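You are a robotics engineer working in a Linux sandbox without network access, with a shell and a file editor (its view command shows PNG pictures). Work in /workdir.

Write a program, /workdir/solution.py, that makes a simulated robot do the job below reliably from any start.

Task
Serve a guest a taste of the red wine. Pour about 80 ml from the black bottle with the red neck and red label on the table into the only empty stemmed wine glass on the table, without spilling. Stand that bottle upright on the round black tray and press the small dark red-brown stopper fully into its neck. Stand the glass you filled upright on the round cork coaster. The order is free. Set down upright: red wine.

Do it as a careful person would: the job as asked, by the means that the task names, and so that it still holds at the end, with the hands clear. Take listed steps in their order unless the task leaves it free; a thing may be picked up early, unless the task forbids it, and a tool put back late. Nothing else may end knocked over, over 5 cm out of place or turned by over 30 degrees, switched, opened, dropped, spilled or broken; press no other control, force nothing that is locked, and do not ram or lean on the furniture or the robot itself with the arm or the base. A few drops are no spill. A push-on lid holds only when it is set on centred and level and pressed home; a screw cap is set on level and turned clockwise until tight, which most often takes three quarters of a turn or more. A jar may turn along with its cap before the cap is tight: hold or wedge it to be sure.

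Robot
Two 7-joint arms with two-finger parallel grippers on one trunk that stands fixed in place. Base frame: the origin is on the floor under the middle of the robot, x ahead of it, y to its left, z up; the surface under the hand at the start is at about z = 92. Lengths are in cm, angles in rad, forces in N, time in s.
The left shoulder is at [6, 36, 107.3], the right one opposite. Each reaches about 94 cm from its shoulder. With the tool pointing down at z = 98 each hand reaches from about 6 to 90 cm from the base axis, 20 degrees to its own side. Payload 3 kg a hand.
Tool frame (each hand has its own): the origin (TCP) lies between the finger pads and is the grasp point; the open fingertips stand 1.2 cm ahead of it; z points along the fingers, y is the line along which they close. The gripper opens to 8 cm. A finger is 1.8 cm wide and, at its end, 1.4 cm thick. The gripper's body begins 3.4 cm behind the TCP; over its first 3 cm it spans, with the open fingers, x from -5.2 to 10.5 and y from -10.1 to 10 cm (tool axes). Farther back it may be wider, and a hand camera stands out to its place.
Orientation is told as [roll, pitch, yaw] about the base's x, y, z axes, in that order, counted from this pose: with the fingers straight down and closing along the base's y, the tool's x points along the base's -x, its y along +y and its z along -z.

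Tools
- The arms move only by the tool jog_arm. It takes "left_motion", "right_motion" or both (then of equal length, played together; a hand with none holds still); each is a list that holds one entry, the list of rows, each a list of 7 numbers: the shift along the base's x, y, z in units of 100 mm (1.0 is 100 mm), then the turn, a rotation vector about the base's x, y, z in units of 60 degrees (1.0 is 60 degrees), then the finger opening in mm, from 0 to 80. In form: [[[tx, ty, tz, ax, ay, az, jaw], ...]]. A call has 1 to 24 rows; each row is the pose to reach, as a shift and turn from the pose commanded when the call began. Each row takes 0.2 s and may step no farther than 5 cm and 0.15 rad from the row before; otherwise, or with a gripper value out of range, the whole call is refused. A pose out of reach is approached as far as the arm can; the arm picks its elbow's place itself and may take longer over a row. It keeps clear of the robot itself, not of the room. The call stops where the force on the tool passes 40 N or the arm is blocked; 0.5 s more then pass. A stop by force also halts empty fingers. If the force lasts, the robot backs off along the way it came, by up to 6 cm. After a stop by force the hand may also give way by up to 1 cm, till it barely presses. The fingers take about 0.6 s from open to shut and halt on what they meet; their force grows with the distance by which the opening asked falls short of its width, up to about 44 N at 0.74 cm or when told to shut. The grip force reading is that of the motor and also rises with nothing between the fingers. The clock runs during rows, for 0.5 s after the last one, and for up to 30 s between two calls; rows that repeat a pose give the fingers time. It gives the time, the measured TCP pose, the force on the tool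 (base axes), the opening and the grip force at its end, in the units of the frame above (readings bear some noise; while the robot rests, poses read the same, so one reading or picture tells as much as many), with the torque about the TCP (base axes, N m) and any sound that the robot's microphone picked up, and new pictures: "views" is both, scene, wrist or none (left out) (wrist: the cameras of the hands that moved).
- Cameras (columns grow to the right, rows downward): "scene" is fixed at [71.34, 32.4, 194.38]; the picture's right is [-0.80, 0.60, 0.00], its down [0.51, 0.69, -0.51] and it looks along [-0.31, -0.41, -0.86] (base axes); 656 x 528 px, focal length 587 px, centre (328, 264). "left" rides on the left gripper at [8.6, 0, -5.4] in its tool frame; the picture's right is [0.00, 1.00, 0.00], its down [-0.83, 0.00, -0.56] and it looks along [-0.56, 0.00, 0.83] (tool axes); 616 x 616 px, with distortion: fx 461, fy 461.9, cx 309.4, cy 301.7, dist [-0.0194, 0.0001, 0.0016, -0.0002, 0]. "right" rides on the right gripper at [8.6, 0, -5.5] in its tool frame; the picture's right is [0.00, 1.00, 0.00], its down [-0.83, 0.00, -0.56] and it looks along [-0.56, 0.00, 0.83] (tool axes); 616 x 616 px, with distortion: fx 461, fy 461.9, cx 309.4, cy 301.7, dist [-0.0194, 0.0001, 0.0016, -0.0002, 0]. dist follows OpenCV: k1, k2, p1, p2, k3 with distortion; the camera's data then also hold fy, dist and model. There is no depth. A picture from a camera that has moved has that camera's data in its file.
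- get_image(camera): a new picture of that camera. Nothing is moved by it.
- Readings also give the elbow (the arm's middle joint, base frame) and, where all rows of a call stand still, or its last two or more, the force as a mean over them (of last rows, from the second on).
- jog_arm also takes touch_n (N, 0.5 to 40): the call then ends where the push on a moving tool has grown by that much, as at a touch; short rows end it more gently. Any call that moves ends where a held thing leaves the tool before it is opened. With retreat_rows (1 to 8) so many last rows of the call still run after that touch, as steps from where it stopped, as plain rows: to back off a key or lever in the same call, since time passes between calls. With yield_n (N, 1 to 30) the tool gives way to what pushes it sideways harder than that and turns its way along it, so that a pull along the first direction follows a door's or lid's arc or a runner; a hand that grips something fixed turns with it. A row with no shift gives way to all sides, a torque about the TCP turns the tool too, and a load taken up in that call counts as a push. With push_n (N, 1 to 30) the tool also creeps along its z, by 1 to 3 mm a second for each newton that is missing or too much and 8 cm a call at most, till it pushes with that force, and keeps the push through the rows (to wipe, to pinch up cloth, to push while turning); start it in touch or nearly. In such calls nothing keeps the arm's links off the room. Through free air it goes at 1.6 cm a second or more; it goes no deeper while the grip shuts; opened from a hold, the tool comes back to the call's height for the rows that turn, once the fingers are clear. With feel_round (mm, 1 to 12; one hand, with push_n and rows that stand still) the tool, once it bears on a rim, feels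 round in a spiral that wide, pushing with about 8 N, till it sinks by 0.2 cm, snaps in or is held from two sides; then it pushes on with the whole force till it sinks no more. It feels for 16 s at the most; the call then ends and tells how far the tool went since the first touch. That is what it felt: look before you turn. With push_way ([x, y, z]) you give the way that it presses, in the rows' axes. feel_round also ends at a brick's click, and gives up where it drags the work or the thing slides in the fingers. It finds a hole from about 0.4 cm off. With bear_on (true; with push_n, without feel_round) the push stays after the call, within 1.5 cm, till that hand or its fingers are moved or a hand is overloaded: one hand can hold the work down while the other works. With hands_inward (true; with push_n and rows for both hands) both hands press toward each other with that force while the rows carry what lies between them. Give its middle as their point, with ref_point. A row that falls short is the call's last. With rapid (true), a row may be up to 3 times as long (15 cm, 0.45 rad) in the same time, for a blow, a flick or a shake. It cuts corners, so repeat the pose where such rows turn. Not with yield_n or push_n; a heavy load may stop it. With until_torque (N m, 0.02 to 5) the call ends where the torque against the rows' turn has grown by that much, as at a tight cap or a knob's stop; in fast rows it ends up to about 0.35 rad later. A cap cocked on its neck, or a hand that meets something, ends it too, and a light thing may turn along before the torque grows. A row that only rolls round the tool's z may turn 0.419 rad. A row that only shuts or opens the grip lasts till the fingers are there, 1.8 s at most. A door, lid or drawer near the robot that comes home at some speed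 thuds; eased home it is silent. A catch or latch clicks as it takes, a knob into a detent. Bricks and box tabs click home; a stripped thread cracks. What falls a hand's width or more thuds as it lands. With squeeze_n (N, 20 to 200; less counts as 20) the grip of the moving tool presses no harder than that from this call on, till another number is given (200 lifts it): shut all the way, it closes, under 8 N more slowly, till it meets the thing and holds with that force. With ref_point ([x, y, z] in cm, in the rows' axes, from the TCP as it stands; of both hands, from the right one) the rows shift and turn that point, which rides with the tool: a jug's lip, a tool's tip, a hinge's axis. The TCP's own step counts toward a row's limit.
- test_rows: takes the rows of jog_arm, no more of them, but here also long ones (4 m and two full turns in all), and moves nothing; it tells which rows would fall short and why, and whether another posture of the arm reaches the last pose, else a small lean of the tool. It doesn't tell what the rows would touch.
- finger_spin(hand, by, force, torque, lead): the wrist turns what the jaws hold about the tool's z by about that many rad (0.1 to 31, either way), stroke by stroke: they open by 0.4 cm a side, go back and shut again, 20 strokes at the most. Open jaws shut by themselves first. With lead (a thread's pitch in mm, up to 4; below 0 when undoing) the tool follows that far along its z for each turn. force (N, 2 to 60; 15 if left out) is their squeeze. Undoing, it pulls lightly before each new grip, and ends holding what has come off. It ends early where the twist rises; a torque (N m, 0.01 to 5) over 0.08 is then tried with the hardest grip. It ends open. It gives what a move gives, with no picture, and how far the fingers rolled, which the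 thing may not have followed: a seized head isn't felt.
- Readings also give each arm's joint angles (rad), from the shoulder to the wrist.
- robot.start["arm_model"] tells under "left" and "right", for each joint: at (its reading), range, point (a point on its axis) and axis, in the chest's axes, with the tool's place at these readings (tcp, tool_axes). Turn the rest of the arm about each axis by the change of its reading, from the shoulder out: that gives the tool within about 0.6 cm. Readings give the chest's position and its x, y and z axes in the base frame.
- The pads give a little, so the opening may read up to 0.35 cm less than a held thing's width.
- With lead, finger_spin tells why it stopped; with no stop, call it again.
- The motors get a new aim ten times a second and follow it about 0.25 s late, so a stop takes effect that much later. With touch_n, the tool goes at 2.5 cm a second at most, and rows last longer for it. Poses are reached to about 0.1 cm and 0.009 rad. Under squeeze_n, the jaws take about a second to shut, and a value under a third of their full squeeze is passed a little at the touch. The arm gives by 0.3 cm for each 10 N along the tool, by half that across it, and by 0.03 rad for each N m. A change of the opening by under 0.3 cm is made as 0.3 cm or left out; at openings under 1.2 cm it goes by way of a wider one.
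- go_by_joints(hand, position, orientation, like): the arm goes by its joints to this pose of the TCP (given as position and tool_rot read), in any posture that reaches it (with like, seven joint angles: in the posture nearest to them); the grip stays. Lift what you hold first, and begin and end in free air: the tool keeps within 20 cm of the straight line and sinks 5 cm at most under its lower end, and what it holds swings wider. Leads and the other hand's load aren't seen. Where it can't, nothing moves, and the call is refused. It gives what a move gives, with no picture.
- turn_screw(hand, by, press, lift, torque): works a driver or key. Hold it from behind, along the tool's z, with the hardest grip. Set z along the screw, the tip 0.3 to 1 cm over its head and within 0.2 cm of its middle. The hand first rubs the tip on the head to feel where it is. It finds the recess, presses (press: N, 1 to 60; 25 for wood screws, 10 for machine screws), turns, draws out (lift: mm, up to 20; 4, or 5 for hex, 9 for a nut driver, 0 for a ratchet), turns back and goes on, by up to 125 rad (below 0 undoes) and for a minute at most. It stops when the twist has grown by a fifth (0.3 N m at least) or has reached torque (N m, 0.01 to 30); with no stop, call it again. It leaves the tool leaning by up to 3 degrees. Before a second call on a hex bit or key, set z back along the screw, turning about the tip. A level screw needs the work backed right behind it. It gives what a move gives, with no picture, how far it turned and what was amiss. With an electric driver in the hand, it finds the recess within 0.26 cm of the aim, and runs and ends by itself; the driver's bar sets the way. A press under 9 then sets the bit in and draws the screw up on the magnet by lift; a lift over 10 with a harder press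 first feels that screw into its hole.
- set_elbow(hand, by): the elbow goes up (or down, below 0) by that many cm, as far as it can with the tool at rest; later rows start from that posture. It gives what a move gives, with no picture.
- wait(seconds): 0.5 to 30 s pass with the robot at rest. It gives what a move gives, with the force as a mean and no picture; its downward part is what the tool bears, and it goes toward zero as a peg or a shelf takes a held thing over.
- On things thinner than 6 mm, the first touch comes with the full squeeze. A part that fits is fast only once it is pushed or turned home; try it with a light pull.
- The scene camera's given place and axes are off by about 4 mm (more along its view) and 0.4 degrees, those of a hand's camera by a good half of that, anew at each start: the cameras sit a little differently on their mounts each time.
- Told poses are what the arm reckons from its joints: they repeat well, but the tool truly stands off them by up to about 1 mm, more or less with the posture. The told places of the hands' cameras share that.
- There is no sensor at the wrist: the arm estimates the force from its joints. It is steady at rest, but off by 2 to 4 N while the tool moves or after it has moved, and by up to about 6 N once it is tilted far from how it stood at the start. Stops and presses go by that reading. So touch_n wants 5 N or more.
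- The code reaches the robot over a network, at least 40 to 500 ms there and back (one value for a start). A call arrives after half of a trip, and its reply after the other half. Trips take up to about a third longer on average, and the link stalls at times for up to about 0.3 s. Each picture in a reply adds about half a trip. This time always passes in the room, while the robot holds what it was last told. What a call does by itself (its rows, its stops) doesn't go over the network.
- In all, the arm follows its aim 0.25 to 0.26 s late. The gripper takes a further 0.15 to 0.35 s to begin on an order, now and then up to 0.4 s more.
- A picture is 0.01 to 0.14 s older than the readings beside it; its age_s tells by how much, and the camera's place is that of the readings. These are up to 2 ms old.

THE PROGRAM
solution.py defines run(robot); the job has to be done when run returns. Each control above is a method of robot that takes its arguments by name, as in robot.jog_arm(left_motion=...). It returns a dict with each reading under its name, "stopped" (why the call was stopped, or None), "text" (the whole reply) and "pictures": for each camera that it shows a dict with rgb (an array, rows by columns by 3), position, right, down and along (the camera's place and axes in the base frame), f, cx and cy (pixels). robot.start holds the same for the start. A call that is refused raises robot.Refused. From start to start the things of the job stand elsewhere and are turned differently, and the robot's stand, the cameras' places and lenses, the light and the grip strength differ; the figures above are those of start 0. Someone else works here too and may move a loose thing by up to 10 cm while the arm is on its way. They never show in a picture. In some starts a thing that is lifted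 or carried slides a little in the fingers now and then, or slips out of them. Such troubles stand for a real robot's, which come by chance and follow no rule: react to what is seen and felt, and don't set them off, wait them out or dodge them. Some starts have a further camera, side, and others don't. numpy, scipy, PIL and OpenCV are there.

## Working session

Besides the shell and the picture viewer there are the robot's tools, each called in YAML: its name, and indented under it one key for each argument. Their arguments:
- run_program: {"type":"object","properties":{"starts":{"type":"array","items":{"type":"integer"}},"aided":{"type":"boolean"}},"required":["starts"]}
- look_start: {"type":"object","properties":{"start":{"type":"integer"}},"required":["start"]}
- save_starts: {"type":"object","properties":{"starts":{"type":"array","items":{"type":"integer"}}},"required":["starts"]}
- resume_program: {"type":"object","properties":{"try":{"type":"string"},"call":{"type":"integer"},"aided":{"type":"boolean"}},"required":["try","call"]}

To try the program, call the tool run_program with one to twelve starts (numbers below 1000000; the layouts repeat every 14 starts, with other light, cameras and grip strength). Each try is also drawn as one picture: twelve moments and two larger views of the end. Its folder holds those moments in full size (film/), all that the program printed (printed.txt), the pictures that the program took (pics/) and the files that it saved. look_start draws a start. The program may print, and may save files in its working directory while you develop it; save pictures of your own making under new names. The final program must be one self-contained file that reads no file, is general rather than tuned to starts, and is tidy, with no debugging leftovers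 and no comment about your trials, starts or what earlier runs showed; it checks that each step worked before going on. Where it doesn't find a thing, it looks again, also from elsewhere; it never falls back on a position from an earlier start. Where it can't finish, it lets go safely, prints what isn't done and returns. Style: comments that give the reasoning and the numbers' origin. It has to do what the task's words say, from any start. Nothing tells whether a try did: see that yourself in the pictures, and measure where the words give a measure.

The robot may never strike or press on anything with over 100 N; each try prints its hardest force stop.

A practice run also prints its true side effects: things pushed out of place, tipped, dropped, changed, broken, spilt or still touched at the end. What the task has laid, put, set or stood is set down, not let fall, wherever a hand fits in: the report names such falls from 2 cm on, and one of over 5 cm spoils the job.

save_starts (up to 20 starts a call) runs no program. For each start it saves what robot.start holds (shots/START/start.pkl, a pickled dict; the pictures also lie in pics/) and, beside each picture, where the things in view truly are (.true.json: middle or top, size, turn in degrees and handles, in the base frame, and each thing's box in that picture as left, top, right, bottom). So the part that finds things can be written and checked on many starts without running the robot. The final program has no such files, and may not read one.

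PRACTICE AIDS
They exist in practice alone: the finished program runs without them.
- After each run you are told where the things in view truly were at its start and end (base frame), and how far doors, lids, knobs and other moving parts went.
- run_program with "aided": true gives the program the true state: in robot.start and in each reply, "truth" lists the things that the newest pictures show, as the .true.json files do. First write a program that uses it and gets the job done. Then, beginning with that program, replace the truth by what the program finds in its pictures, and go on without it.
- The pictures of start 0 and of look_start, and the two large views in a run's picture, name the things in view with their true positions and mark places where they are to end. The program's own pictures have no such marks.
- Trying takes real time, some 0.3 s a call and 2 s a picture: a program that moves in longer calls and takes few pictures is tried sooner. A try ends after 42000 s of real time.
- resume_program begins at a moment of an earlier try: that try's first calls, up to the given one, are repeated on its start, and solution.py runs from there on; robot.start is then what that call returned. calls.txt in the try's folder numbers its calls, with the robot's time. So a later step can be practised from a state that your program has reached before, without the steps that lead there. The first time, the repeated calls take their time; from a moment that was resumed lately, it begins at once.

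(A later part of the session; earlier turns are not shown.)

```bash
cd /workdir/dev; cat src/c_find.py
```

```text
# ---------------------------------------------------------------- finding things

# Every thing of the job is round and stands upright, so two numbers place it.
#   marks: (layer, height, inner radius, outer radius, wanted): that ring, seen in the plane
#          at that height, should show that layer (1) or not (0); "round" asks for edges
#          that run along the ring. They tell the thing from its neighbours.
#   parts: convex pieces whose outlines give the exact place.
#   least: the lowest score that is believed; it lies between those of the thing and of its likes.
THINGS = {
    "tray": dict(
        marks=[("grey", 0.4, 0, 12, 1), ("wood", 2.4, 12.5, 14, 0), ("round", 2.4, 14.1, 14.5, 1)],
        parts=[[(2.4, 14.5)]], least=0.08),
    "coaster": dict(
        marks=[("bright", 0.6, 0, 4.6, 1), ("bright", 0.6, 5.4, 6.4, 0), ("round", 0.6, 4.8, 5.2, 1)],
        parts=[[(0, 5.0), (0.6, 5.0)]], least=0.07),
    "stopper": dict(
        marks=[("maroon", 3.4, 0, 1.3, 1), ("maroon", 2.6, 2.6, 3.4, 0), ("round", 3.4, 1.45, 1.75, 1)],
        parts=[STOPPER_HEAD, STOPPER_HEAD[2:]], least=0.08),
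    # The black mouth tells the red neck from a glass of red wine. It stands so high that
    # few of a survey's views show it, which lowers its score there.
    "bottle": dict(
        marks=[("red", 28.6, 0, 0.7, 1), ("red", 30.4, 0, 0.7, 1), ("red", 29.5, 4.0, 5.0, 0),
               ("wood", 18, 0, 2.5, 0), ("dark", 33.3, 0, 0.9, 1), ("round", 33.3, 1.3, 1.7, 1)],
        parts=[[(26.5, 1.52), (33.0, 1.56)], [(32.85, 1.6)], [(33.3, 0.95)]], least=0.012, least_in_survey=0.003),
    "glass": dict(
        marks=[("round", 21.2, 3.15, 3.35, 1), ("round", 0.2, 3.7, 3.95, 1),
               ("wood", 11.5, 0, 2.5, 1), ("red", 11.5, 0, 2.5, 0)],
        parts=[[(21.2, 3.25)], GLASS_BOWL, GLASS_FOOT], least=0.009),
}
# On the tray, grey shows through the bowl as well as wood, and the foot hardly shows.
MOVED_GLASS = dict(
    marks=[("round", 21.2, 3.15, 3.35, 1), ("round", 14, 4.15, 4.55, 1),
           ("dark", 11.5, 0, 2.5, 0), ("red", 11.5, 0, 2.5, 0)],
    parts=THINGS["glass"]["parts"], least=0.014)
STOPPERED_BOTTLE = dict(
    marks=[("red", 28.6, 0, 0.7, 1), ("red", 29.5, 4.0, 5.0, 0),
           ("maroon", 35.0, 0, 1.3, 1), ("round", 35.0, 1.45, 1.75, 1)],
    parts=[[(26.5, 1.52), (34.8, 1.65), (35.0, 1.4)], [(35.0, 1.4)]], least=0.008)
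# How the stopper may come to rest: the tilt of its axis, and the height of its head's middle.
RESTS = {0: 2.55, 67: 1.8, 90: 1.62, 180: 0.85}


def filled_glass(amount):
    """The glass with that much wine in it, whose surface shows as a dim disc and hides the foot."""
    level = np.interp(amount, *CAPACITY.T[::-1])
    radius = np.interp(level, *np.transpose(GLASS_BOWL))
    return dict(marks=[("round", 21.2, 3.15, 3.35, 1), ("round", level, radius - 0.2, radius + 0.2, 1),
                       ("dim", level, 0, 0.8 * radius, 1), ("red", level, 0, 0.8 * radius, 0)],
                parts=[[(21.2, 3.25)], GLASS_BOWL], least=0.022)


def mark_map(views, mark, floor, box, step):
    """Mean over the views of how well one mark is met, for a thing at each place of the box."""
    layer, height, inner, outer, wanted = mark
    cells = int(outer / step) + 2
    offsets = grid((-cells, cells + 0.5, -cells, cells + 0.5), 1.0) * step
    radius = length(offsets)
    ring = (ramp(radius, inner - step, inner) * ramp(-radius, -outer - step, -outer)).astype(np.float32)
    ring /= ring.sum()
    spin = 2 * np.radians(bearing(offsets))
    places = grid(box, step)
    wider = places[0, 0] + (grid((0, places.shape[0] + 2 * cells, 0, places.shape[1] + 2 * cells), 1.0) - cells) * step

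    def spread(image, kernel):
        return cv2.filter2D(image, -1, kernel.astype(np.float32))[cells:-cells, cells:-cells]

    total = cover = 0.0
    for view in views:
        pixels = view.project(at_height(wider, floor + height))
        free = sample(view.free, pixels)
        if layer == "round":
            # The edge direction as a doubled angle: light and dark lines count alike, and
            # straight wood grain cancels round the ring. 0.03 is the slope of mere grain.
            light = sample(view.layer("light"), pixels)
            gx, gy = cv2.Sobel(light, -1, 0, 1) / 8, cv2.Sobel(light, -1, 1, 0) / 8
            weight = free / (blur(gx * gx + gy * gy, 0.8) + 0.03 ** 2)
            met = (spread(blur(gx * gx - gy * gy, 0.8) * weight, ring * np.cos(spin))
                   + spread(blur(2 * gx * gy, 0.8) * weight, ring * np.sin(spin)))
            met = cv2.dilate(met, np.ones((3, 3), np.uint8))    # views disagree by a cell
        else:
            shown = sample(view.layer(layer), pixels)
            met = spread((shown if wanted else 1 - shown) * free, ring)
        total, cover = total + met, cover + spread(free, ring)
    return np.maximum(total, 0) / (cover + 0.1 * len(views))


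def outline(view, part, foot, lean=np.eye(3)):
    """Points on the edge of a convex part as this view sees it, and the edge's normals in pixels."""
    points = rings(part) @ lean.T + foot
    pixels = view.project(points)
    corners = cv2.convexHull(pixels.astype(np.float32), returnPoints=False).ravel()
    corners = np.append(corners, corners[0])
    run = np.append(0, np.cumsum(length(np.diff(pixels[corners], axis=0))))
    even = np.linspace(0, run[-1], 100, endpoint=False)
    points = np.stack([np.interp(even, run, values) for values in points[corners].T], -1)
    pixels = view.project(points)
    along = np.roll(pixels, -1, 0) - np.roll(pixels, 1, 0)
    return points, along[:, ::-1] * [1, -1] / (length(along)[:, None] + 1e-9)


def edge_fit(views, parts, foot, shifts, lean=np.eye(3)):
    """How sharply the views show the parts' outlines for the thing at foot plus each shift."""
    total = cover = 0.0
    for view in views:
        for part in parts:
            points, normals = outline(view, part, foot, lean)
            pixels = view.project(points + shifts[:, None])
            slope = view.layer("slope")
            gx, gy = sample(slope[..., :3], pixels), sample(slope[..., 3:], pixels)
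            across = length(gx * normals[:, :1] + gy * normals[:, 1:])
            along = length(gx * normals[:, 1:] - gy * normals[:, :1])
            # Saturating, so that a few glints don't outweigh a faint but whole edge.
            edge = np.maximum(across - along, 0)
            free = sample(view.free, pixels)
            total, cover = total + (edge / (edge + 0.08) * free).sum(1), cover + free.sum(1)
    return total / (cover + 20)


def refine(views, parts, foot, reach=0.9, free_height=False):
    """The foot that fits the outlines best, by ever finer search, and the fit's quality."""
    foot = np.array(foot, float)
    for span, count in ((reach, 13), (reach / 5, 7), (reach / 15, 7)):
        steps = np.linspace(-span, span, count)
        shifts = np.stack(np.meshgrid(steps, steps, steps if free_height else [0.0]), -1).reshape(-1, 3)
        fit = edge_fit(views, parts, foot, shifts)
        foot += shifts[fit.argmax()]
    return foot, fit.max()


def find(views, thing, floor, box, taken=()):
    """The likeliest foot of a thing within the box and away from taken places, and its score."""
    # A glass's rim is a line of 2 pixels, so the search grid's cells may span 1.5 at most.
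    top = max(mark[1] for mark in thing["marks"])
    middle = np.array([np.mean(box[:2]), np.mean(box[2:]), floor + top])
    step = np.clip(min(1.5 * length(view.eye - middle) / view.focal[0] for view in views), 0.06, 0.2)
    step = 0.2 if box == AREA else step
    score = np.prod([mark_map(views, mark, floor, box, step) for mark in thing["marks"]], 0)
    places, found = grid(box, step), []
    for place in taken:
        score[length(places - place[:2]) < 5] = 0
    for _ in range(4):
        best = np.unravel_index(score.argmax(), score.shape)
        foot, fit = refine(views, thing["parts"], at_height(places[best], floor), 4.5 * step)
        found.append((foot, score[best] * fit))
        score[length(places - places[best]) < 2] = 0
    return max(found, key=lambda item: item[1])


def rest_fit(view, pixel, ground, tilt, heading, telling):
    """How well the stopper, resting thus, explains the maroon patch at a pixel and the light plug
    beside it, which counts where the mask telling is set. Returns that and the stopper's foot."""
    lean = turn([0, 0, np.radians(heading)]) @ turn([0, np.radians(tilt), 0])
    aimed = pixel
    for _ in range(2):      # the plug hides part of the head, so the drawing's own patch corrects the aim
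        ray = view.ray(aimed)
        middle = view.eye + ray * (ground + RESTS[tilt] - view.eye[2]) / ray[2]
        head, plug = (view.cover((rings(part) - RESTS[0] * UP) @ lean.T + middle) for part in (STOPPER_HEAD, PLUG))
        near = np.nonzero(view.cover(middle + rings([(-1, 3.3), (1, 3.3)])) * view.free)
        head, plug = head[near], plug[near]
        head, plug = (head, plug * (1 - head)) if ray @ lean[:, 2] < 0 else (head * (1 - plug), plug)
        aimed = 2 * pixel - np.array(near[::-1]) @ head / max(head.sum(), 1)
    maroon, cork = view.layer("maroon")[near], view.layer("cork")[near]
    # Overlap by union. The allowance keeps a plug that is hidden, and rightly unseen, from counting as a miss.
    allowance = 0.03 * head.sum() + 1
    overlaps = [(np.minimum(drawn, seen).sum() + allowance) / (np.maximum(drawn, seen).sum() + allowance)
                for drawn, seen in ((head, maroon), (plug * telling[near], cork * (1 - maroon) * telling[near]))]
    return np.prod(overlaps) * head.any(), middle - RESTS[tilt] * UP


def find_rest(views, ground, at, reach):
    """The stopper within reach of its last place, however it lies: score, foot, tilt, and the heading of its head."""
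    place = at["stopper"]
    found = [(0.0, place, 0, 0)]
    for view in views:
        telling = 1 - view.cover(at["coaster"] + rings([(0, 5.4), (COASTER_H, 5.4)]))       # it is of cork, too
        red_bottle = view.cover(at["bottle"] + rings([(0, 4.3), (23, 4.3), (BOTTLE_H + 1, 2.2)]))
        patches = (view.layer("maroon") * view.free * (1 - red_bottle) > 0.5).astype(np.uint8)
        stats, centres = cv2.connectedComponentsWithStats(patches)[2:]
        for area, pixel in zip(stats[1:, cv2.CC_STAT_AREA], centres[1:]):
            ray = view.ray(pixel)
            depth = (view.eye[2] - place[2] - 1.7) / max(-ray[2], 0.01)
            xy = (view.eye + depth * ray)[:2]
            # The head covers 4 to 12 square cm, by the side that it shows; blur adds to that.
            if length(xy - place[:2]) < reach and 3 < area * depth ** 2 / view.focal.prod() < 20:
                found += [(*rest_fit(view, pixel, ground(xy), tilt, heading, telling), tilt, heading)
                          for tilt in RESTS for heading in range(0, 360 if tilt % 180 else 1, 10)]
    return max(found, key=lambda item: item[0])
```

```bash
cd /workdir/dev; cat src/d_room.py src/e_arm.py
```

```text
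# ---------------------------------------------------------------- keeping clear

# The hand as spheres (x, y, z, radius) in the tool frame: fingers, palm, camera, wrist.
HAND_BALLS = np.array([
    [0, 5, 0, 1.3], [0, -5, 0, 1.3], [0, 7.6, -5.8, 2.6], [0, -7.6, -5.8, 2.6], [0, 3.5, -6, 2.8],
    [0, -3.5, -6, 2.8], [-3.3, 0, -5.8, 2.2], [9.2, 0, -6.2, 2.2], [0, 0, -13, 5], [0, 0, -20, 5.5]])
# The loose things as upright cylinders (bottom, top, radius).
BULK = {"glass": [(0, 9, 3.85), (9, GLASS_H, 4.3)], "stopper": [(0, STOPPER_H, 1.6)],
        "bottle": [(0, 23, BOTTLE_R), (23, BOTTLE_H + 1.7, 1.7)]}
STOPPER_JAW = 55        # mm; no wider, so that the fingers fit in beside the tray's rim
WANTED_GAP = 4.0
TOUCHING = 66.0         # what crowding() gives where no gap is left


def load_balls(name, height, up):
    """Spheres in the tool frame for a thing that is held at that height; up is its axis there."""
    return [np.append((level - height) * up, radius) for bottom, top, radius in BULK[name]
            for level in np.linspace(bottom + radius, max(top - radius, bottom + radius), 3)]


class Room:
    """What stands on the table, and ways between it."""

    def __init__(self, views, at, floor, shoulders):
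        """Carve the space over the table: a spot with bare wood or the tray behind it in some view is empty."""
        self.at, self.floor, self.shoulders = at, floor, shoulders
        self.cells = grid(AREA, 1.0)
        heights = np.arange(38.0)
        spots = at_height(np.repeat(self.cells[:, :, None], len(heights), 2), floor + heights)
        seen, empty = 0, False
        for view in views:
            pixels = view.project(spots)
            shown = sample(view.free, pixels) > 0.99
            bare = np.maximum(view.layer("wood"), view.cover(circle(at["tray"] + 1.2 * UP, 15.5)))
            seen, empty = seen + shown, empty | shown & (sample(blur(bare, 3), pixels) > 0.9)
        self.bare = ndimage.binary_erosion(empty[:, :, 0], iterations=4)
        full = (seen >= 2) & ~empty
        # High spots often have no table behind them; believe those that something below bears.
        borne = ndimage.binary_dilation(full[:, :, 12:16].any(2))
        full[:, :, 16:] = np.logical_and.accumulate(full[:, :, 16:] & borne[:, :, None], 2)
        full[:, :, :3] = False
        for name, radius in (("tray", 16), ("coaster", 8), ("stopper", 5), ("glass", 6.5), ("bottle", 6)):
            if name in at:
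                full[length(self.cells - at[name][:2]) < radius] = False
        self.distance = ndimage.distance_transform_edt(~full) if full.any() else np.full(full.shape, 99.0)

    def gaps(self, hand, name, centres, radii):
        """How far spheres keep from what is known for sure: the job's things but the named one,
        and the other arm's upright first link."""
        solids = [(foot, top, 0, radius) for other, foot in self.at.items() if other != name
                  for _, top, radius in BULK.get(other, [])]
        solids += [(place, 35, 0, 8.0) for other, place in self.shoulders.items() if other != hand]
        if name == "stopper":               # only for it does a hand go as low as the tray's rim
            solids.append((self.at["tray"], 2.4, 13.8, 0.35))
        return np.min([np.maximum(np.abs(length(centres[..., :2] - foot[:2]) - ring) - radius,
                                  centres[..., 2] - foot[2] - top)
                       for foot, top, ring, radius in solids], 0) - radii

    def crowding(self, hand, name, poses, load=()):
        """A cost for how near the hand at these poses comes to anything but the named thing.

        The poses share their dip and roll; load holds further spheres in the tool frame.
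        """
        balls = np.vstack([HAND_BALLS, *load])
        if name == "stopper":
            balls[:2, 1] *= STOPPER_JAW / 80
        level, radii = balls[:, :3] @ aim(0, *poses[0, 4:]).T, balls[:, 3]
        ahead, left = toward(poses[:, 3:4]), toward(poses[:, 3:4] + 90)
        centres = poses[:, None, :3] + at_height(ahead * level[:, :1] + left * level[:, 1:2], level[:, 2])
        cells = np.moveaxis(centres - [AREA[0], AREA[2], self.floor], -1, 0)
        to_clutter = ndimage.map_coordinates(self.distance, cells, order=1, mode="nearest") - radii
        lack = [np.maximum(WANTED_GAP - gaps.min(1), 0) for gaps in (to_clutter, self.gaps(hand, name, centres, radii))]
        return 0.3 * lack[0] ** 2 + lack[1] ** 2 + 50 * np.maximum(lack[1] - WANTED_GAP + 1, 0)

    def sites(self):
        """Places of bare table on the robot's side of the tray, which an arm reaches without passing the bottle."""
        distance = length(self.cells - self.at["tray"][:2])
        clear = (self.bare & (distance > 21) & (distance < 36) & (self.cells[..., 0] < self.at["tray"][0] - 5)
                 & (length(self.cells - self.at["coaster"][:2]) > 11))
        return self.cells[::2, ::2][clear[::2, ::2]]

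    def route(self, hand, name, start, end, height):
        """Poses along the shortest roomy way from start to end, for a thing held at that height."""
        def poses_at(places):
            gone, left = length(places - start[:2]), length(places - end[:2])
            share = (gone / (gone + left + 1e-9))[:, None]
            return np.hstack([places, (start + share * (end - start))[:, 2:]])

        places = self.cells.reshape(-1, 2)
        cost = 1 + self.crowding(hand, name, poses_at(places), load_balls(name, height, UP @ aim(*start[3:])))
        index = np.arange(len(places)).reshape(self.cells.shape[:2])
        inner = index[2:-2, 2:-2].ravel()
        steps = [(1, 0), (0, 1), (1, 1), (1, -1), (2, 1), (1, 2), (2, -1), (1, -2)]
        here = np.tile(inner, len(steps))
        there = np.concatenate([inner + dx * index.shape[1] + dy for dx, dy in steps])
        weights = length(places[here] - places[there]) * (cost[here] + cost[there])
        graph = sparse.csr_matrix((weights, (here, there)), shape=(len(places),) * 2)
        first, last = (inner[length(places[inner] - pose[:2]).argmin()] for pose in (start, end))
        previous = dijkstra(graph, directed=False, indices=last, return_predecessors=True)[1]
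        nodes = [first]
        while nodes[-1] != last:
            nodes.append(previous[nodes[-1]])
        way = np.vstack([start[:2], places[nodes[1:-1]], end[:2]])
        way[1:-1] = ndimage.gaussian_filter1d(way, 1.5, axis=0, mode="nearest")[1:-1]
        poses = poses_at(way)
        poses[0], poses[-1] = start, end
        return poses


# ---------------------------------------------------------------- arms

BENT_WRIST = 0.25       # rad of the sixth joint; a straighter wrist flips at the least turn


class Chain:
    """One arm's kinematics, to learn beforehand which poses it reaches and in what posture."""

    def __init__(self, start, hand):
        model = start["arm_model"][hand]
        chest, origin = np.array(start["chest axes"]).T, np.array(start["chest position"])
        self.rest, self.limits = np.array(model["at"]), np.array(model["range"]).T
        self.points = np.array(model["point"]) @ chest.T + origin
        self.axes = np.array(model["axis"]) @ chest.T
        self.tcp = chest @ np.array(model["tcp"]) + origin
        self.tool = chest @ np.array(model["tool_axes"]).T
        self.shoulder = self.points[0]
        self.side = np.sign(self.shoulder[1])

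    def outward(self, xy):
        """The heading from the shoulder to a place."""
        return bearing(np.asarray(xy) - self.shoulder[:2])

    def forward(self, joints):
        rotation, shift, points, axes = np.eye(3), np.zeros(3), [], []
        for point, axis, angle in zip(self.points, self.axes, joints - self.rest):
            points.append(rotation @ point + shift)
            axes.append(rotation @ axis)
            step = turn(axes[-1] * angle)
            rotation, shift = step @ rotation, step @ (shift - points[-1]) + points[-1]
        return rotation @ self.tcp + shift, rotation @ self.tool, np.array(points), np.array(axes)

    def balls(self, joints):
        """The hand and the forearm, which is 13 cm thick, as spheres: their centres and radii."""
        tcp, tool, points, _ = self.forward(np.asarray(joints))
        centres = np.vstack([tcp + HAND_BALLS[:, :3] @ tool.T, np.linspace(points[3], points[5], 6), points[6]])
        return centres, np.append(HAND_BALLS[:, 3], [6.5] * 7)

    def solve(self, pose, seed):
        """Joint angles near the seed for a pose, 0.15 rad or more from every stop; else None."""
        joints, wanted = np.array(seed, float), aim(*pose[3:])
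        low, high = self.limits[0] + 0.15, self.limits[1] - 0.15
        low[1] = -0.8                       # the robot refuses to lay its elbow farther back
        low[3] = 0.6                        # the elbow straightens at 0.47 rad
        for _ in range(60):
            tcp, tool, points, axes = self.forward(joints)
            error = np.append((pose[:3] - tcp) / 30, turn_between(tool, wanted))
            if np.abs(error).max() < 3e-3:
                return joints
            jacobian = np.vstack([np.cross(axes, tcp - points).T / 30, axes.T])
            step = jacobian.T @ np.linalg.solve(jacobian @ jacobian.T + 2e-3 * np.eye(6), error)
            joints = np.clip(joints + step * min(1, 0.3 / np.abs(step).max()), low, high)
        return None

    def posture(self, poses):
        """Joint angles for the first pose from which the arm can go on through the others; else None."""
        out = np.radians(self.outward(poses[0][:2])) * np.sign(self.axes[0, 2])
        way = np.vstack([poses[0], *(np.linspace(start, end, 6)[1:] for start, end in zip(poses, poses[1:]))])
        found = []
        # The wrist bent down (camera up or down), or folded to either side for level fingers.
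        for wrist in ((0, 1.4, -2.9), (0, 1.4, 0), (-2.1, 1.3, -0.6), (2.1, 1.3, 0.6)):
            chain = [[out, 0.0, 0.0, 1.8, *wrist]]
            for pose in way:
                chain.append(self.solve(pose, chain[-1]))
                # A leap between two near poses means that the wrist would have to flip.
                if chain[-1] is None or len(chain) > 2 and np.abs(chain[-1] - chain[-2])[2::2].max() > 0.7:
                    break
            else:
                # A twisted upper arm (third joint) lowers the elbow toward the table.
                chain = np.array(chain)
                strain = np.abs(chain[1:, [2, 4]]).max(0) @ [1.0, 0.3] + 0.8 * (chain[1:, 5].min() < BENT_WRIST)
                found.append((strain, chain[1]))
        return min(found, key=lambda item: item[0])[1] if found else None

    def entry(self, poses):
        """Where a joint move should end to begin these poses, and in what posture; else None.

        Joint moves don't go near full stretch; there they end short, and rows do the rest.
        """
        for short in (0, 8, 16):
            entry = poses[0] - [*(short * toward(self.outward(poses[0][:2]))), 0, 0, 0, 0]
            posture = self.posture([entry, *poses])
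            if posture is not None and posture[3] > 0.9:
                return entry, posture
        return None


class Slipped(Trouble):
    """A held thing left the fingers."""


class NoWay(Trouble):
    """A long move can't be made."""


class Arms:
    """The robot's controls in terms of poses."""

    def __init__(self, robot):
        self.robot, self.readings = robot, robot.start
        self.chains = {hand: Chain(robot.start, hand) for hand in HANDS}
        self.mounts = {hand: Mount(robot.start["pictures"][hand], self.tool(hand)) for hand in HANDS}
        self.pose = {hand: np.append(self.tool(hand)[0], [0, 90, 0]) for hand in HANDS}
        self.jaw = {hand: 80 for hand in HANDS}
        self.held = {hand: None for hand in HANDS}      # the opening, while it holds something
        self.snaps = 0                                  # heard so far

    def call(self, control, **arguments):
        try:
            self.readings = getattr(self.robot, control)(**arguments)
        except self.robot.Refused as refusal:
            raise Trouble(f"{control} was refused: {refusal}") from None
        self.snaps += "snap" in str(self.readings.get("heard"))
        return self.readings["stopped"]

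    def tool(self, hand):
        return np.array(self.readings[hand + "_position"]), axes_of(self.readings[hand + "_tool_rot"])

    def opening(self, hand):
        return self.readings[hand + "_grip_width"]

    def view(self, hand, picture):
        return View(picture, self.tool(hand), self.opening(hand), self.mounts[hand])

    def look(self, hand, settle=True):
        if settle:
            self.call("wait", seconds=0.5)
        return self.view(hand, self.robot.get_image(camera=hand)["pictures"][hand])

    def rows(self, hand, poses, origin):
        """Poses as jog_arm's rows: shifts in units of 10 cm, turns in units of 60 degrees."""
        return [[[*map(float, (pose[:3] - origin[0]) / 10),
                  *map(float, turn_between(origin[1], aim(*pose[3:])) / np.radians(60)), self.jaw[hand]]
                 for pose in poses]]

    def check_hold(self, hand):
        if self.held[hand] is not None and self.opening(hand) < self.held[hand] - 1.0:
            self.held[hand] = None
            raise Slipped(f"the {hand} hand lost its hold")

    def follow(self, hand, way, pace=3.0, spin=6.0, **options):
        """Move through poses, easing in and out, by at most pace cm and spin degrees a row.

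        Returns whether a touch that was asked for ended the move.
        """
        way = np.vstack([np.append(self.tool(hand)[0], self.pose[hand][3:]), way])
        steps = np.diff(way, axis=0)
        effort = np.maximum(length(steps[:, :3]) / pace, np.abs(steps[:, 3:]).sum(1) / spin)
        effort = np.append(0, np.cumsum(effort + 1e-6))
        while effort[-1] > 0:
            # A call has 24 rows, and easing makes the middle ones 1.5 times as long as the mean.
            reach = min(effort[-1], 16)
            share = np.linspace(0, 1, int(np.ceil(1.5 * reach)) + 1)[1:]
            marks = reach * share ** 2 * (3 - 2 * share)
            poses = np.stack([np.interp(marks, effort, values) for values in way.T], -1)
            stopped = self.call("jog_arm", **{hand + "_motion": self.rows(hand, poses, self.tool(hand))}, **options)
            place, axes = self.tool(hand)
            misses = [length(pose[:3] - place) + 20 * length(turn_between(axes, aim(*pose[3:]))) for pose in poses]
            self.pose[hand] = np.append(place, poses[np.argmin(misses)][3:]) if stopped or misses[-1] > 1.5 else poses[-1]
            if stopped and self.held[hand] is not None:
                self.call("wait", seconds=0.5)          # lets the jaws shut if they are empty
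            self.check_hold(hand)
            if stopped and "touch_n" in options:
                return True
            if stopped or misses[-1] > 1.5:
                raise Trouble(f"the {hand} arm didn't get there: {stopped or 'it fell short'}")
            effort -= reach
        return False

    def shift(self, hand, by, **options):
        return self.follow(hand, [self.pose[hand] + np.append(by, [0, 0, 0])], **options)

    def nudge(self, hand, pose):
        """One short row, counted from the last aim so that the arm's small errors don't add up."""
        origin = self.pose[hand][:3], aim(*self.pose[hand][3:])
        stopped = self.call("jog_arm", **{hand + "_motion": self.rows(hand, [pose], origin)})
        self.pose[hand] = pose
        self.check_hold(hand)
        if stopped:
            raise Trouble(f"the {hand} arm was stopped: {stopped}")

    def swing(self, hand, place, axes, posture, splits=2):
        """A move by the joints. One that the robot refuses as too sweeping is made in halves."""
        try:
            self.readings = self.robot.go_by_joints(hand=hand, position=place.tolist(),
                                                    orientation=rpy_of(axes).tolist(), like=posture.tolist())
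        except self.robot.Refused:
            middle = (posture + self.readings[hand + "_joint angles"]) / 2
            halfway, turned = self.chains[hand].forward(middle)[:2]
            halfway[2] = (place[2] + self.tool(hand)[0][2]) / 2
            return (splits > 0 and self.swing(hand, halfway, turned, middle, splits - 1)
                    and self.swing(hand, place, axes, posture, splits - 1))
        if self.readings["stopped"]:
            self.pose[hand] = pose_of(*self.tool(hand))
            raise Trouble(f"the {hand} arm was stopped: {self.readings['stopped']}")
        return True

    def first_in_reach(self, hand, poses, bend):
        """The first pose that leaves the elbow bent by that many rad; else the last."""
        for pose in poses:
            joints = self.chains[hand].solve(pose, self.readings[hand + "_joint angles"])
            if joints is not None and joints[3] > bend:
                break
        return pose

    def barred(self, hand, posture):
        """Whether a joint move to that posture would graze the other arm."""
        other = other_hand(hand)
        fixed, radii = self.chains[other].balls(self.readings[other + "_joint angles"])
        gaps = [(length(self.chains[hand].balls(joints)[0][:, None] - fixed) - radii[:, None] - radii).min()
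                for joints in np.linspace(self.readings[hand + "_joint angles"], posture, 16)]
        return min(gaps) < min(gaps[0], 0)

    def travel(self, hand, poses):
        """Go through free air to the first pose, in a posture that suits all of them."""
        entry, posture = self.chains[hand].entry(poses) or (None, None)
        if entry is None or self.barred(hand, posture) or not self.swing(hand, entry[:3], aim(*entry[3:]), posture):
            self.pose[hand] = pose_of(*self.tool(hand))
            raise NoWay(f"the {hand} arm finds no way to {np.round(poses[0][:3])}")
        self.pose[hand] = entry
        if length(entry - poses[0]) > 1:
            self.follow(hand, poses[:1])

    def settle(self, hand, xy):
        """Take out the 1 mm by which the arm misses its aim, going by its own readings."""
        for _ in range(4):
            miss = xy - self.tool(hand)[0][:2]
            if length(miss) < 0.04:
                break
            self.nudge(hand, self.pose[hand] + [*(0.7 * miss), 0, 0, 0, 0])
        self.pose[hand] = pose_at(self.tool(hand)[0], self.pose[hand])

    def push(self, hand, force, rows):
        """Press straight down and ease off again. Returns the TCP's height under the push."""
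        before = self.readings[hand + "_wrist_force"][2]
        self.stand(hand, rows, push_n=force, push_way=[0, 0, -1])
        height = self.tool(hand)[0][2]
        # The push stays after the call, the aim lying 0.55 mm under the tool for each newton.
        self.pose[hand] = pose_at(self.tool(hand)[0], self.pose[hand])
        ease = 0.055 * np.clip(self.readings[hand + "_wrist_force"][2] - before, 0, force)
        self.nudge(hand, self.pose[hand] + [0, 0, ease, 0, 0, 0])
        self.pose[hand] = pose_at(self.tool(hand)[0], self.pose[hand])
        return height

    def stand(self, hand, rows, **options):
        """Rows that keep the pose: time for the fingers, or for a push."""
        return self.call("jog_arm", **{hand + "_motion": [[[0, 0, 0, 0, 0, 0, self.jaw[hand]]] * rows]}, **options)

    def grip(self, hand, squeeze, width):
        """Shut the jaws on something of that width; they open again if it isn't there."""
        self.jaw[hand] = 0
        self.stand(hand, 3, squeeze_n=squeeze)
        if abs(self.opening(hand) - width) > 0.5:
            found = self.opening(hand)
            self.release(hand)
            raise Trouble(f"the {hand} jaws shut to {found} cm, not to {width} cm")
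        self.held[hand] = self.opening(hand)

    def release(self, hand):
        self.jaw[hand], self.held[hand] = 80, None
        for _ in range(3):
            self.stand(hand, 2)
            if self.opening(hand) > 7.85:
                break
```

```bash
cd /workdir/dev; cat src/f_pour.py; cat hooks.py
```

```text
# ---------------------------------------------------------------- pouring

SERVING, SHORTFALL = 80.0, 7.0      # ml; a glass that lacks more than that is topped up
# The mouth's way: tilt, how far ahead and left of the glass's axis, and height. It comes in
# over the rim before any wine can run, and stays a little short because the stream arcs
# forward. All along, the neck clears the glass by 1 cm and the foot the tray's rim by 3.
MOUTH_WAY = np.array([(0, -2, -13.6, 37.6), (30, -1, -6, 36), (55, 0, -0.8, 28), (70, 0, -0.6, 25.4), (90, 0, -0.6, 24.2)])
BODY_GRIP = 12.6    # about the filled bottle's centre of mass; the palm then clears the tray's rim
DRY_TILT = 75.0     # even a full bottle keeps its wine up to about 80 degrees
EYE_LEVEL = 12.9    # just over the wine's surface, which then shows as a line
NECK = [[(27.2, 1.52), (BOTTLE_H, 1.52)], [(BOTTLE_H, 0.95)]]       # from the red foil up, and the bore


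class Gauge:
    """Reads the wine in the glass from how far up the bowl has darkened."""

    def __init__(self, view, foot, held):
        self.held = held        # what the glass is known to hold
        self.heights = np.arange(9.35, 15, 0.04)
        radii = np.interp(self.heights, *np.transpose(GLASS_BOWL))
        across = at_height(toward(bearing(foot - view.eye) + 90), 0.0)
        spread = radii[:, None] * np.linspace(-0.75, 0.75, 61)
        self.points = foot + self.heights[:, None, None] * UP + spread[..., None] * across
        self.empty = self.light(view)
        # Where the room behind the bowl is as dark as wine, nothing can be told.
        self.weight = ramp(self.empty, 3.6, 4.3)

    def light(self, view):
        return sample(blur(view.log.mean(2), 1.0), view.project(self.points))

    def read(self, view):
        """The surface glints, so the dark edge lies 1.1 mm under it."""
        darker = ramp(self.empty - self.light(view), 0.2, 0.6)
        votes = ((darker - 0.5) * self.weight).mean(1)
        edge = self.heights[np.append(0, np.cumsum(votes))[:-1].argmax()]
        return max(np.interp(edge + 0.11, *CAPACITY.T), self.held)


class Pour:
    """The right hand tilts the bottle to the left over the glass; the left hand's camera watches."""

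    def __init__(self, job):
        self.job, self.arms = job, job.arms
        self.slid = 0.0         # how far the bottle has sunk between the pads
        # With level fingers the right wrist rolls freely only when turned some 38 degrees outward.
        self.heading = self.arms.chains["right"].outward(job.at["tray"][:2] + [0, -6]) - 38

    @property
    def tilt(self):
        return 180 - self.arms.pose["right"][5]

    @property
    def mouth(self):
        """The mouth in the right tool's frame; the pads grip 5 mm short of the bottle's axis."""
        return np.array([BOTTLE_H - BODY_GRIP - self.slid, 0, 0.5])

    def pose(self, tilt):
        ahead, left, height = (np.interp(tilt, MOUTH_WAY[:, 0], values) for values in MOUTH_WAY.T[1:])
        mouth = self.job.at["glass"] + at_height(ahead * toward(self.heading) + left * toward(self.heading + 90), height)
        return np.append(mouth - aim(self.heading, 0, 180 - tilt) @ self.mouth, [self.heading, 0, 180 - tilt])

    def tilt_to(self, tilt, spin=4.0):
        way = [self.pose(angle) for angle in np.linspace(self.tilt, tilt, 20)[1:]]
        self.arms.follow("right", way, pace=spin / 2, spin=spin)

    def take_bottle(self):
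        """Grasp the bottle round its body with level fingers, coming from behind."""
        job, arms = self.job, self.arms

        def pose(back, height=BODY_GRIP):
            return np.append(job.at["bottle"] + at_height(-back * toward(self.heading), height), [self.heading, 0, 180])

        planned = job.at["bottle"]
        job.overlook("left", "tray")
        job.go("right", [pose(8, TRANSIT - 4), pose(8), pose(0.5), self.pose(45), self.pose(90)])
        arms.follow("right", [pose(8)], pace=4.5)
        job.confirm("left", "tray", "glass", "bottle")
        if length(job.at["bottle"] - planned) > 1.5:
            raise Trouble("the bottle was moved")
        # The body fills the jaws to 2.5 mm a side, so this hand's own camera has the last word.
        view = arms.look("right", settle=False)
        job.at["bottle"] = refine([view], [[(0, BOTTLE_R), (21, BOTTLE_R)]], job.at["bottle"], 0.7)[0]
        job.note("bottle", job.at["bottle"], 0, True)
        arms.follow("right", [pose(6)])
        if arms.follow("right", [pose(0.5)], pace=1.0, touch_n=7):
            raise Trouble("the hand met the bottle on its way round it")
        arms.grip("right", 200, 2 * BOTTLE_R)
        job.load["right"] = "bottle", BODY_GRIP, arms.pose["right"].copy()

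    def watch(self):
        """Bring the left camera to the wine's level, 27 cm from the glass; at a dip of 32 it looks level."""
        job, arms, choices = self.job, self.arms, []
        # From 60 degrees to the right, the dark bottle is never behind the wine.
        for offset in (-60, -52, -68, -44, -76):
            heading = self.heading + offset
            eye = job.at["glass"] + at_height(-27 * toward(heading), EYE_LEVEL)
            pose = np.append(eye - aim(heading, 32, 0) @ arms.mounts["left"].place, [heading, 32, 0])
            way = [pose + [0, 0, 26, 0, 0, 0], pose]
            if arms.chains["left"].entry(way):
                choices.append((job.room.crowding("left", None, pose[None])[0] + abs(offset + 60) / 8, way))
        if not choices:
            raise Trouble("the left camera can't be brought beside the glass")
        way = min(choices, key=lambda choice: choice[0])[1]
        arms.travel("left", way)
        arms.follow("left", way[1:], pace=4.0)

    def check(self):
        """Look whether the glass is in its place and the bottle has slid. Returns the view and the glass's foot in it."""
        job, view = self.job, self.arms.look("left")
        foot, fit = refine([view], THINGS["glass"]["parts"], job.at["glass"], 0.8, free_height=True)
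        job.note("glass", foot, fit, True)
        if fit < 0.2:
            raise Trouble("the glass isn't where it was stood")
        place, axes = self.arms.tool("right")
        base = place + axes @ self.mouth - BOTTLE_H * axes[:, 0]
        # Sideways, the search allows for the hand's give under the load and for the camera's error.
        slides, aside = np.arange(-1.5, 5.5, 0.1), grid((-0.6, 0.65, -0.75, 0.8), 0.15).reshape(-1, 1, 2)
        shifts = (aside @ axes[:, 1:].T - slides[:, None] * axes[:, 0]).reshape(-1, 3)
        foil = base + np.linspace(27.8, 31.8, 9)[:, None] * axes[:, 0]
        red = sample(view.layer("red"), view.project(foil + shifts[:, None])).mean(1)
        score = red * edge_fit([view], NECK, base, shifts, axes[:, [1, 2, 0]])
        slide = slides[score.argmax() % len(slides)]
        job.note("slide", np.append(slide, shifts[score.argmax()] @ axes), score.max(), True)
        if score.max() < 0.05:
            raise Trouble("the bottle's neck isn't where the hand should hold it")
        # The tilted neck points at the camera, so small slides can't be told from noise.
        if abs(slide) > 1.0:
            self.slid = max(self.slid + slide, 0.0)
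            job.load["right"] = "bottle", BODY_GRIP + self.slid, job.load["right"][2]
        return view, foot

    def flow(self, gauge):
        """Tilt on by the gauge's readings, till the wine on its way will make up the serving."""
        arms, job, times, amounts = self.arms, self.job, [], []
        # The first drops alone heave the surface by 12 ml, so topping up has to aim beyond that.
        goal = max(SERVING, job.poured + 18)
        while self.tilt < 98:               # steeper, it would glug and splash; by then it has run dry
            amounts.append(gauge.read(arms.look("left", settle=False)))
            times.append(arms.readings["clock"])
            cycle = min(np.diff(times)[-3:], default=1.0)
            # The surface heaves by several ml, so a line is laid through the last 5.5 s of readings.
            since = np.array(times) - times[-1]
            recent = since > -max(5.5, 2.5 * cycle)
            rate, job.poured = (np.polyfit(since[recent], np.array(amounts)[recent], 1) if recent.sum() > 2
                                else (0.0, amounts[-1]))
            job.note("flow", np.array([times[-1], self.tilt, amounts[-1], job.poured, rate, cycle]), 0, True)
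            # Wine goes on coming for about 1.5 cycles, but the stream heaps the surface up by one cycle's worth.
            spare = (goal - job.poured) / max(rate, 0.5) - 0.5 * cycle
            if spare < cycle:
                time.sleep(max(spare, 0))
                return
            # Each degree sets some 60 ml free. The stream (ml/s) is thinned toward the end,
            # and till it starts the bottle creeps on by 0.4 degrees a second.
            wanted = np.clip((goal - job.poured) / 6, 2, 5) if job.poured > 4 else 10
            step = np.clip(cycle * (0.04 * (wanted - rate) + rate / 60), -0.7, 0.9)
            arms.nudge("right", self.pose(self.tilt + step))
        job.dry = True

    def fill(self):
        """Pour, let the wine come to rest and read it; top it up if it falls short."""
        job, resume = self.job, DRY_TILT + 4
        self.tilt_to(DRY_TILT, spin=3.0)
        self.check()
        self.tilt_to(DRY_TILT)
        gauge = Gauge(*self.check(), job.poured)
        while not job.served:
            self.tilt_to(resume, spin=0.7)      # any faster, a wave would spurt from the mouth
            self.flow(gauge)
            resume = self.tilt - 1.5
            self.tilt_to(DRY_TILT, spin=8.0)
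            self.arms.call("wait", seconds=2)
            job.poured = gauge.held = gauge.read(self.arms.look("left"))
            job.note("poured", np.array([job.poured]), 0, True)

    def run(self):
        job, arms = self.job, self.arms
        self.take_bottle()
        self.watch()
        arms.follow("right", [self.pose(0)], pace=1.0)
        self.check()
        if self.slid > 3:                   # so far off its middle, the bottle would pry the jaws open
            raise Slipped(f"the bottle slid {self.slid:.1f} cm through the fingers")
        try:
            self.fill()
        finally:
            if job.poured > 10:
                job.sought["glass"] = filled_glass(job.poured)
            if arms.held["right"] is not None:
                self.tilt_to(0)
        self.check()
        job.put("right")
        job.rise("left")
        job.confirm("left", "tray", "glass", "bottle")

# ---- DEV HOOKS
import pickle, time
np.set_printoptions(precision=2, suppress=True, linewidth=200)
LOG = open('log.txt', 'w'); NV = [0]; TRUTH = {}
TN = {'red wine bottle': 'bottle', 'white wine glass': 'glass', 'round tray': 'tray', 'coaster': 'coaster', 'red wine stopper': 'stopper'}
def log(*a): print(*a, file=LOG, flush=True)
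def _truth(r):
    for t in (r.get('truth') or []):
        if t['name'] in TN: TRUTH[TN[t['name']]] = np.array([*t['centre'][:2], t['foot_top_z'][0], t['tilt']])
_call = Arms.call
def call(self, control, **kw):
    try: s = _call(self, control, **kw)
    except Trouble as t:
        log('REFUSED', t); raise
    h = kw.get('hand') or ('left' if 'left_motion' in kw else 'right' if 'right_motion' in kw else None)
    r = self.readings
    if h: log(f"{r['clock']:6.1f} {control[:4]} {h[0]} {self.tool(h)[0]} q{np.array(r[h + '_joint angles']).round(1)} F{np.array(r[h + '_wrist_force']).round(0)} w{r[h + '_grip_width']}", {k: v for k, v in kw.items() if k.endswith('_n') or k == 'feel_round'} or '', s or '', r['text'][:400].replace('\n', ' ') if ('feel_round' in kw or (s and 'touch_n' not in kw)) else '', [(k, v) for k, v in r.items() if 'sound' in k or 'heard' in k] or '')
    return s
Arms.call = call
def look(self, hand, settle=True):
    if settle: self.call('wait', seconds=0.5)
    r = self.robot.get_image(camera=hand); _truth(r)
    return self.view(hand, r['pictures'][hand])
Arms.look = look
_view = Arms.view
def view(self, hand, picture):
    v = _view(self, hand, picture); v.n = NV[0]; NV[0] += 1
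    pickle.dump(dict(pic=dict(picture), tool=v.tool, opening=self.opening(hand), hand=hand, mount=(v.mount.place, v.mount.axes), table=v.mount.table, truth=dict(TRUTH), clock=self.readings['clock']), open(f'v{v.n:03d}.pkl', 'wb'))
    return v
Arms.view = view
def note(self, name, foot, score, found):
    log(f'   v{NV[0] - 1:03d} {name} {foot} score {score:.3f} {"" if found else "NOT FOUND"}', *(('err', foot - TRUTH[name][:3], TRUTH[name][3]) if name in TRUTH else ('true', TRUTH.get('stopper')) if name == 'rest' else ()))
Job.note = note
_swing = Arms.swing
def swing(self, hand, place, axes, posture, splits=2):
    t = self.readings['clock']; ok = _swing(self, hand, place, axes, posture, splits); r = self.readings
    log(f"{r['clock']:6.1f} swing{splits} {hand[0]} {'ok' if ok else 'REFUSED'} {pose_of(place, axes)} q{np.array(r[hand + '_joint angles']).round(1)} like{posture.round(1)}")
    return ok
Arms.swing = swing
for _n in ('survey', 'serve', 'stopper', 'deliver', 'let_go'):
    def _wrap(f, n):
        def g(self):
            log('STEP', n, self.arms.readings['clock'], 'wall', time.strftime('%H:%M:%S'))
            try: return f(self)
            except Trouble as t: log('TROUBLE', t); raise
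            except Exception:
                import traceback; log(traceback.format_exc()); raise
        return g
    setattr(Job, _n, _wrap(getattr(Job, _n), _n))
```

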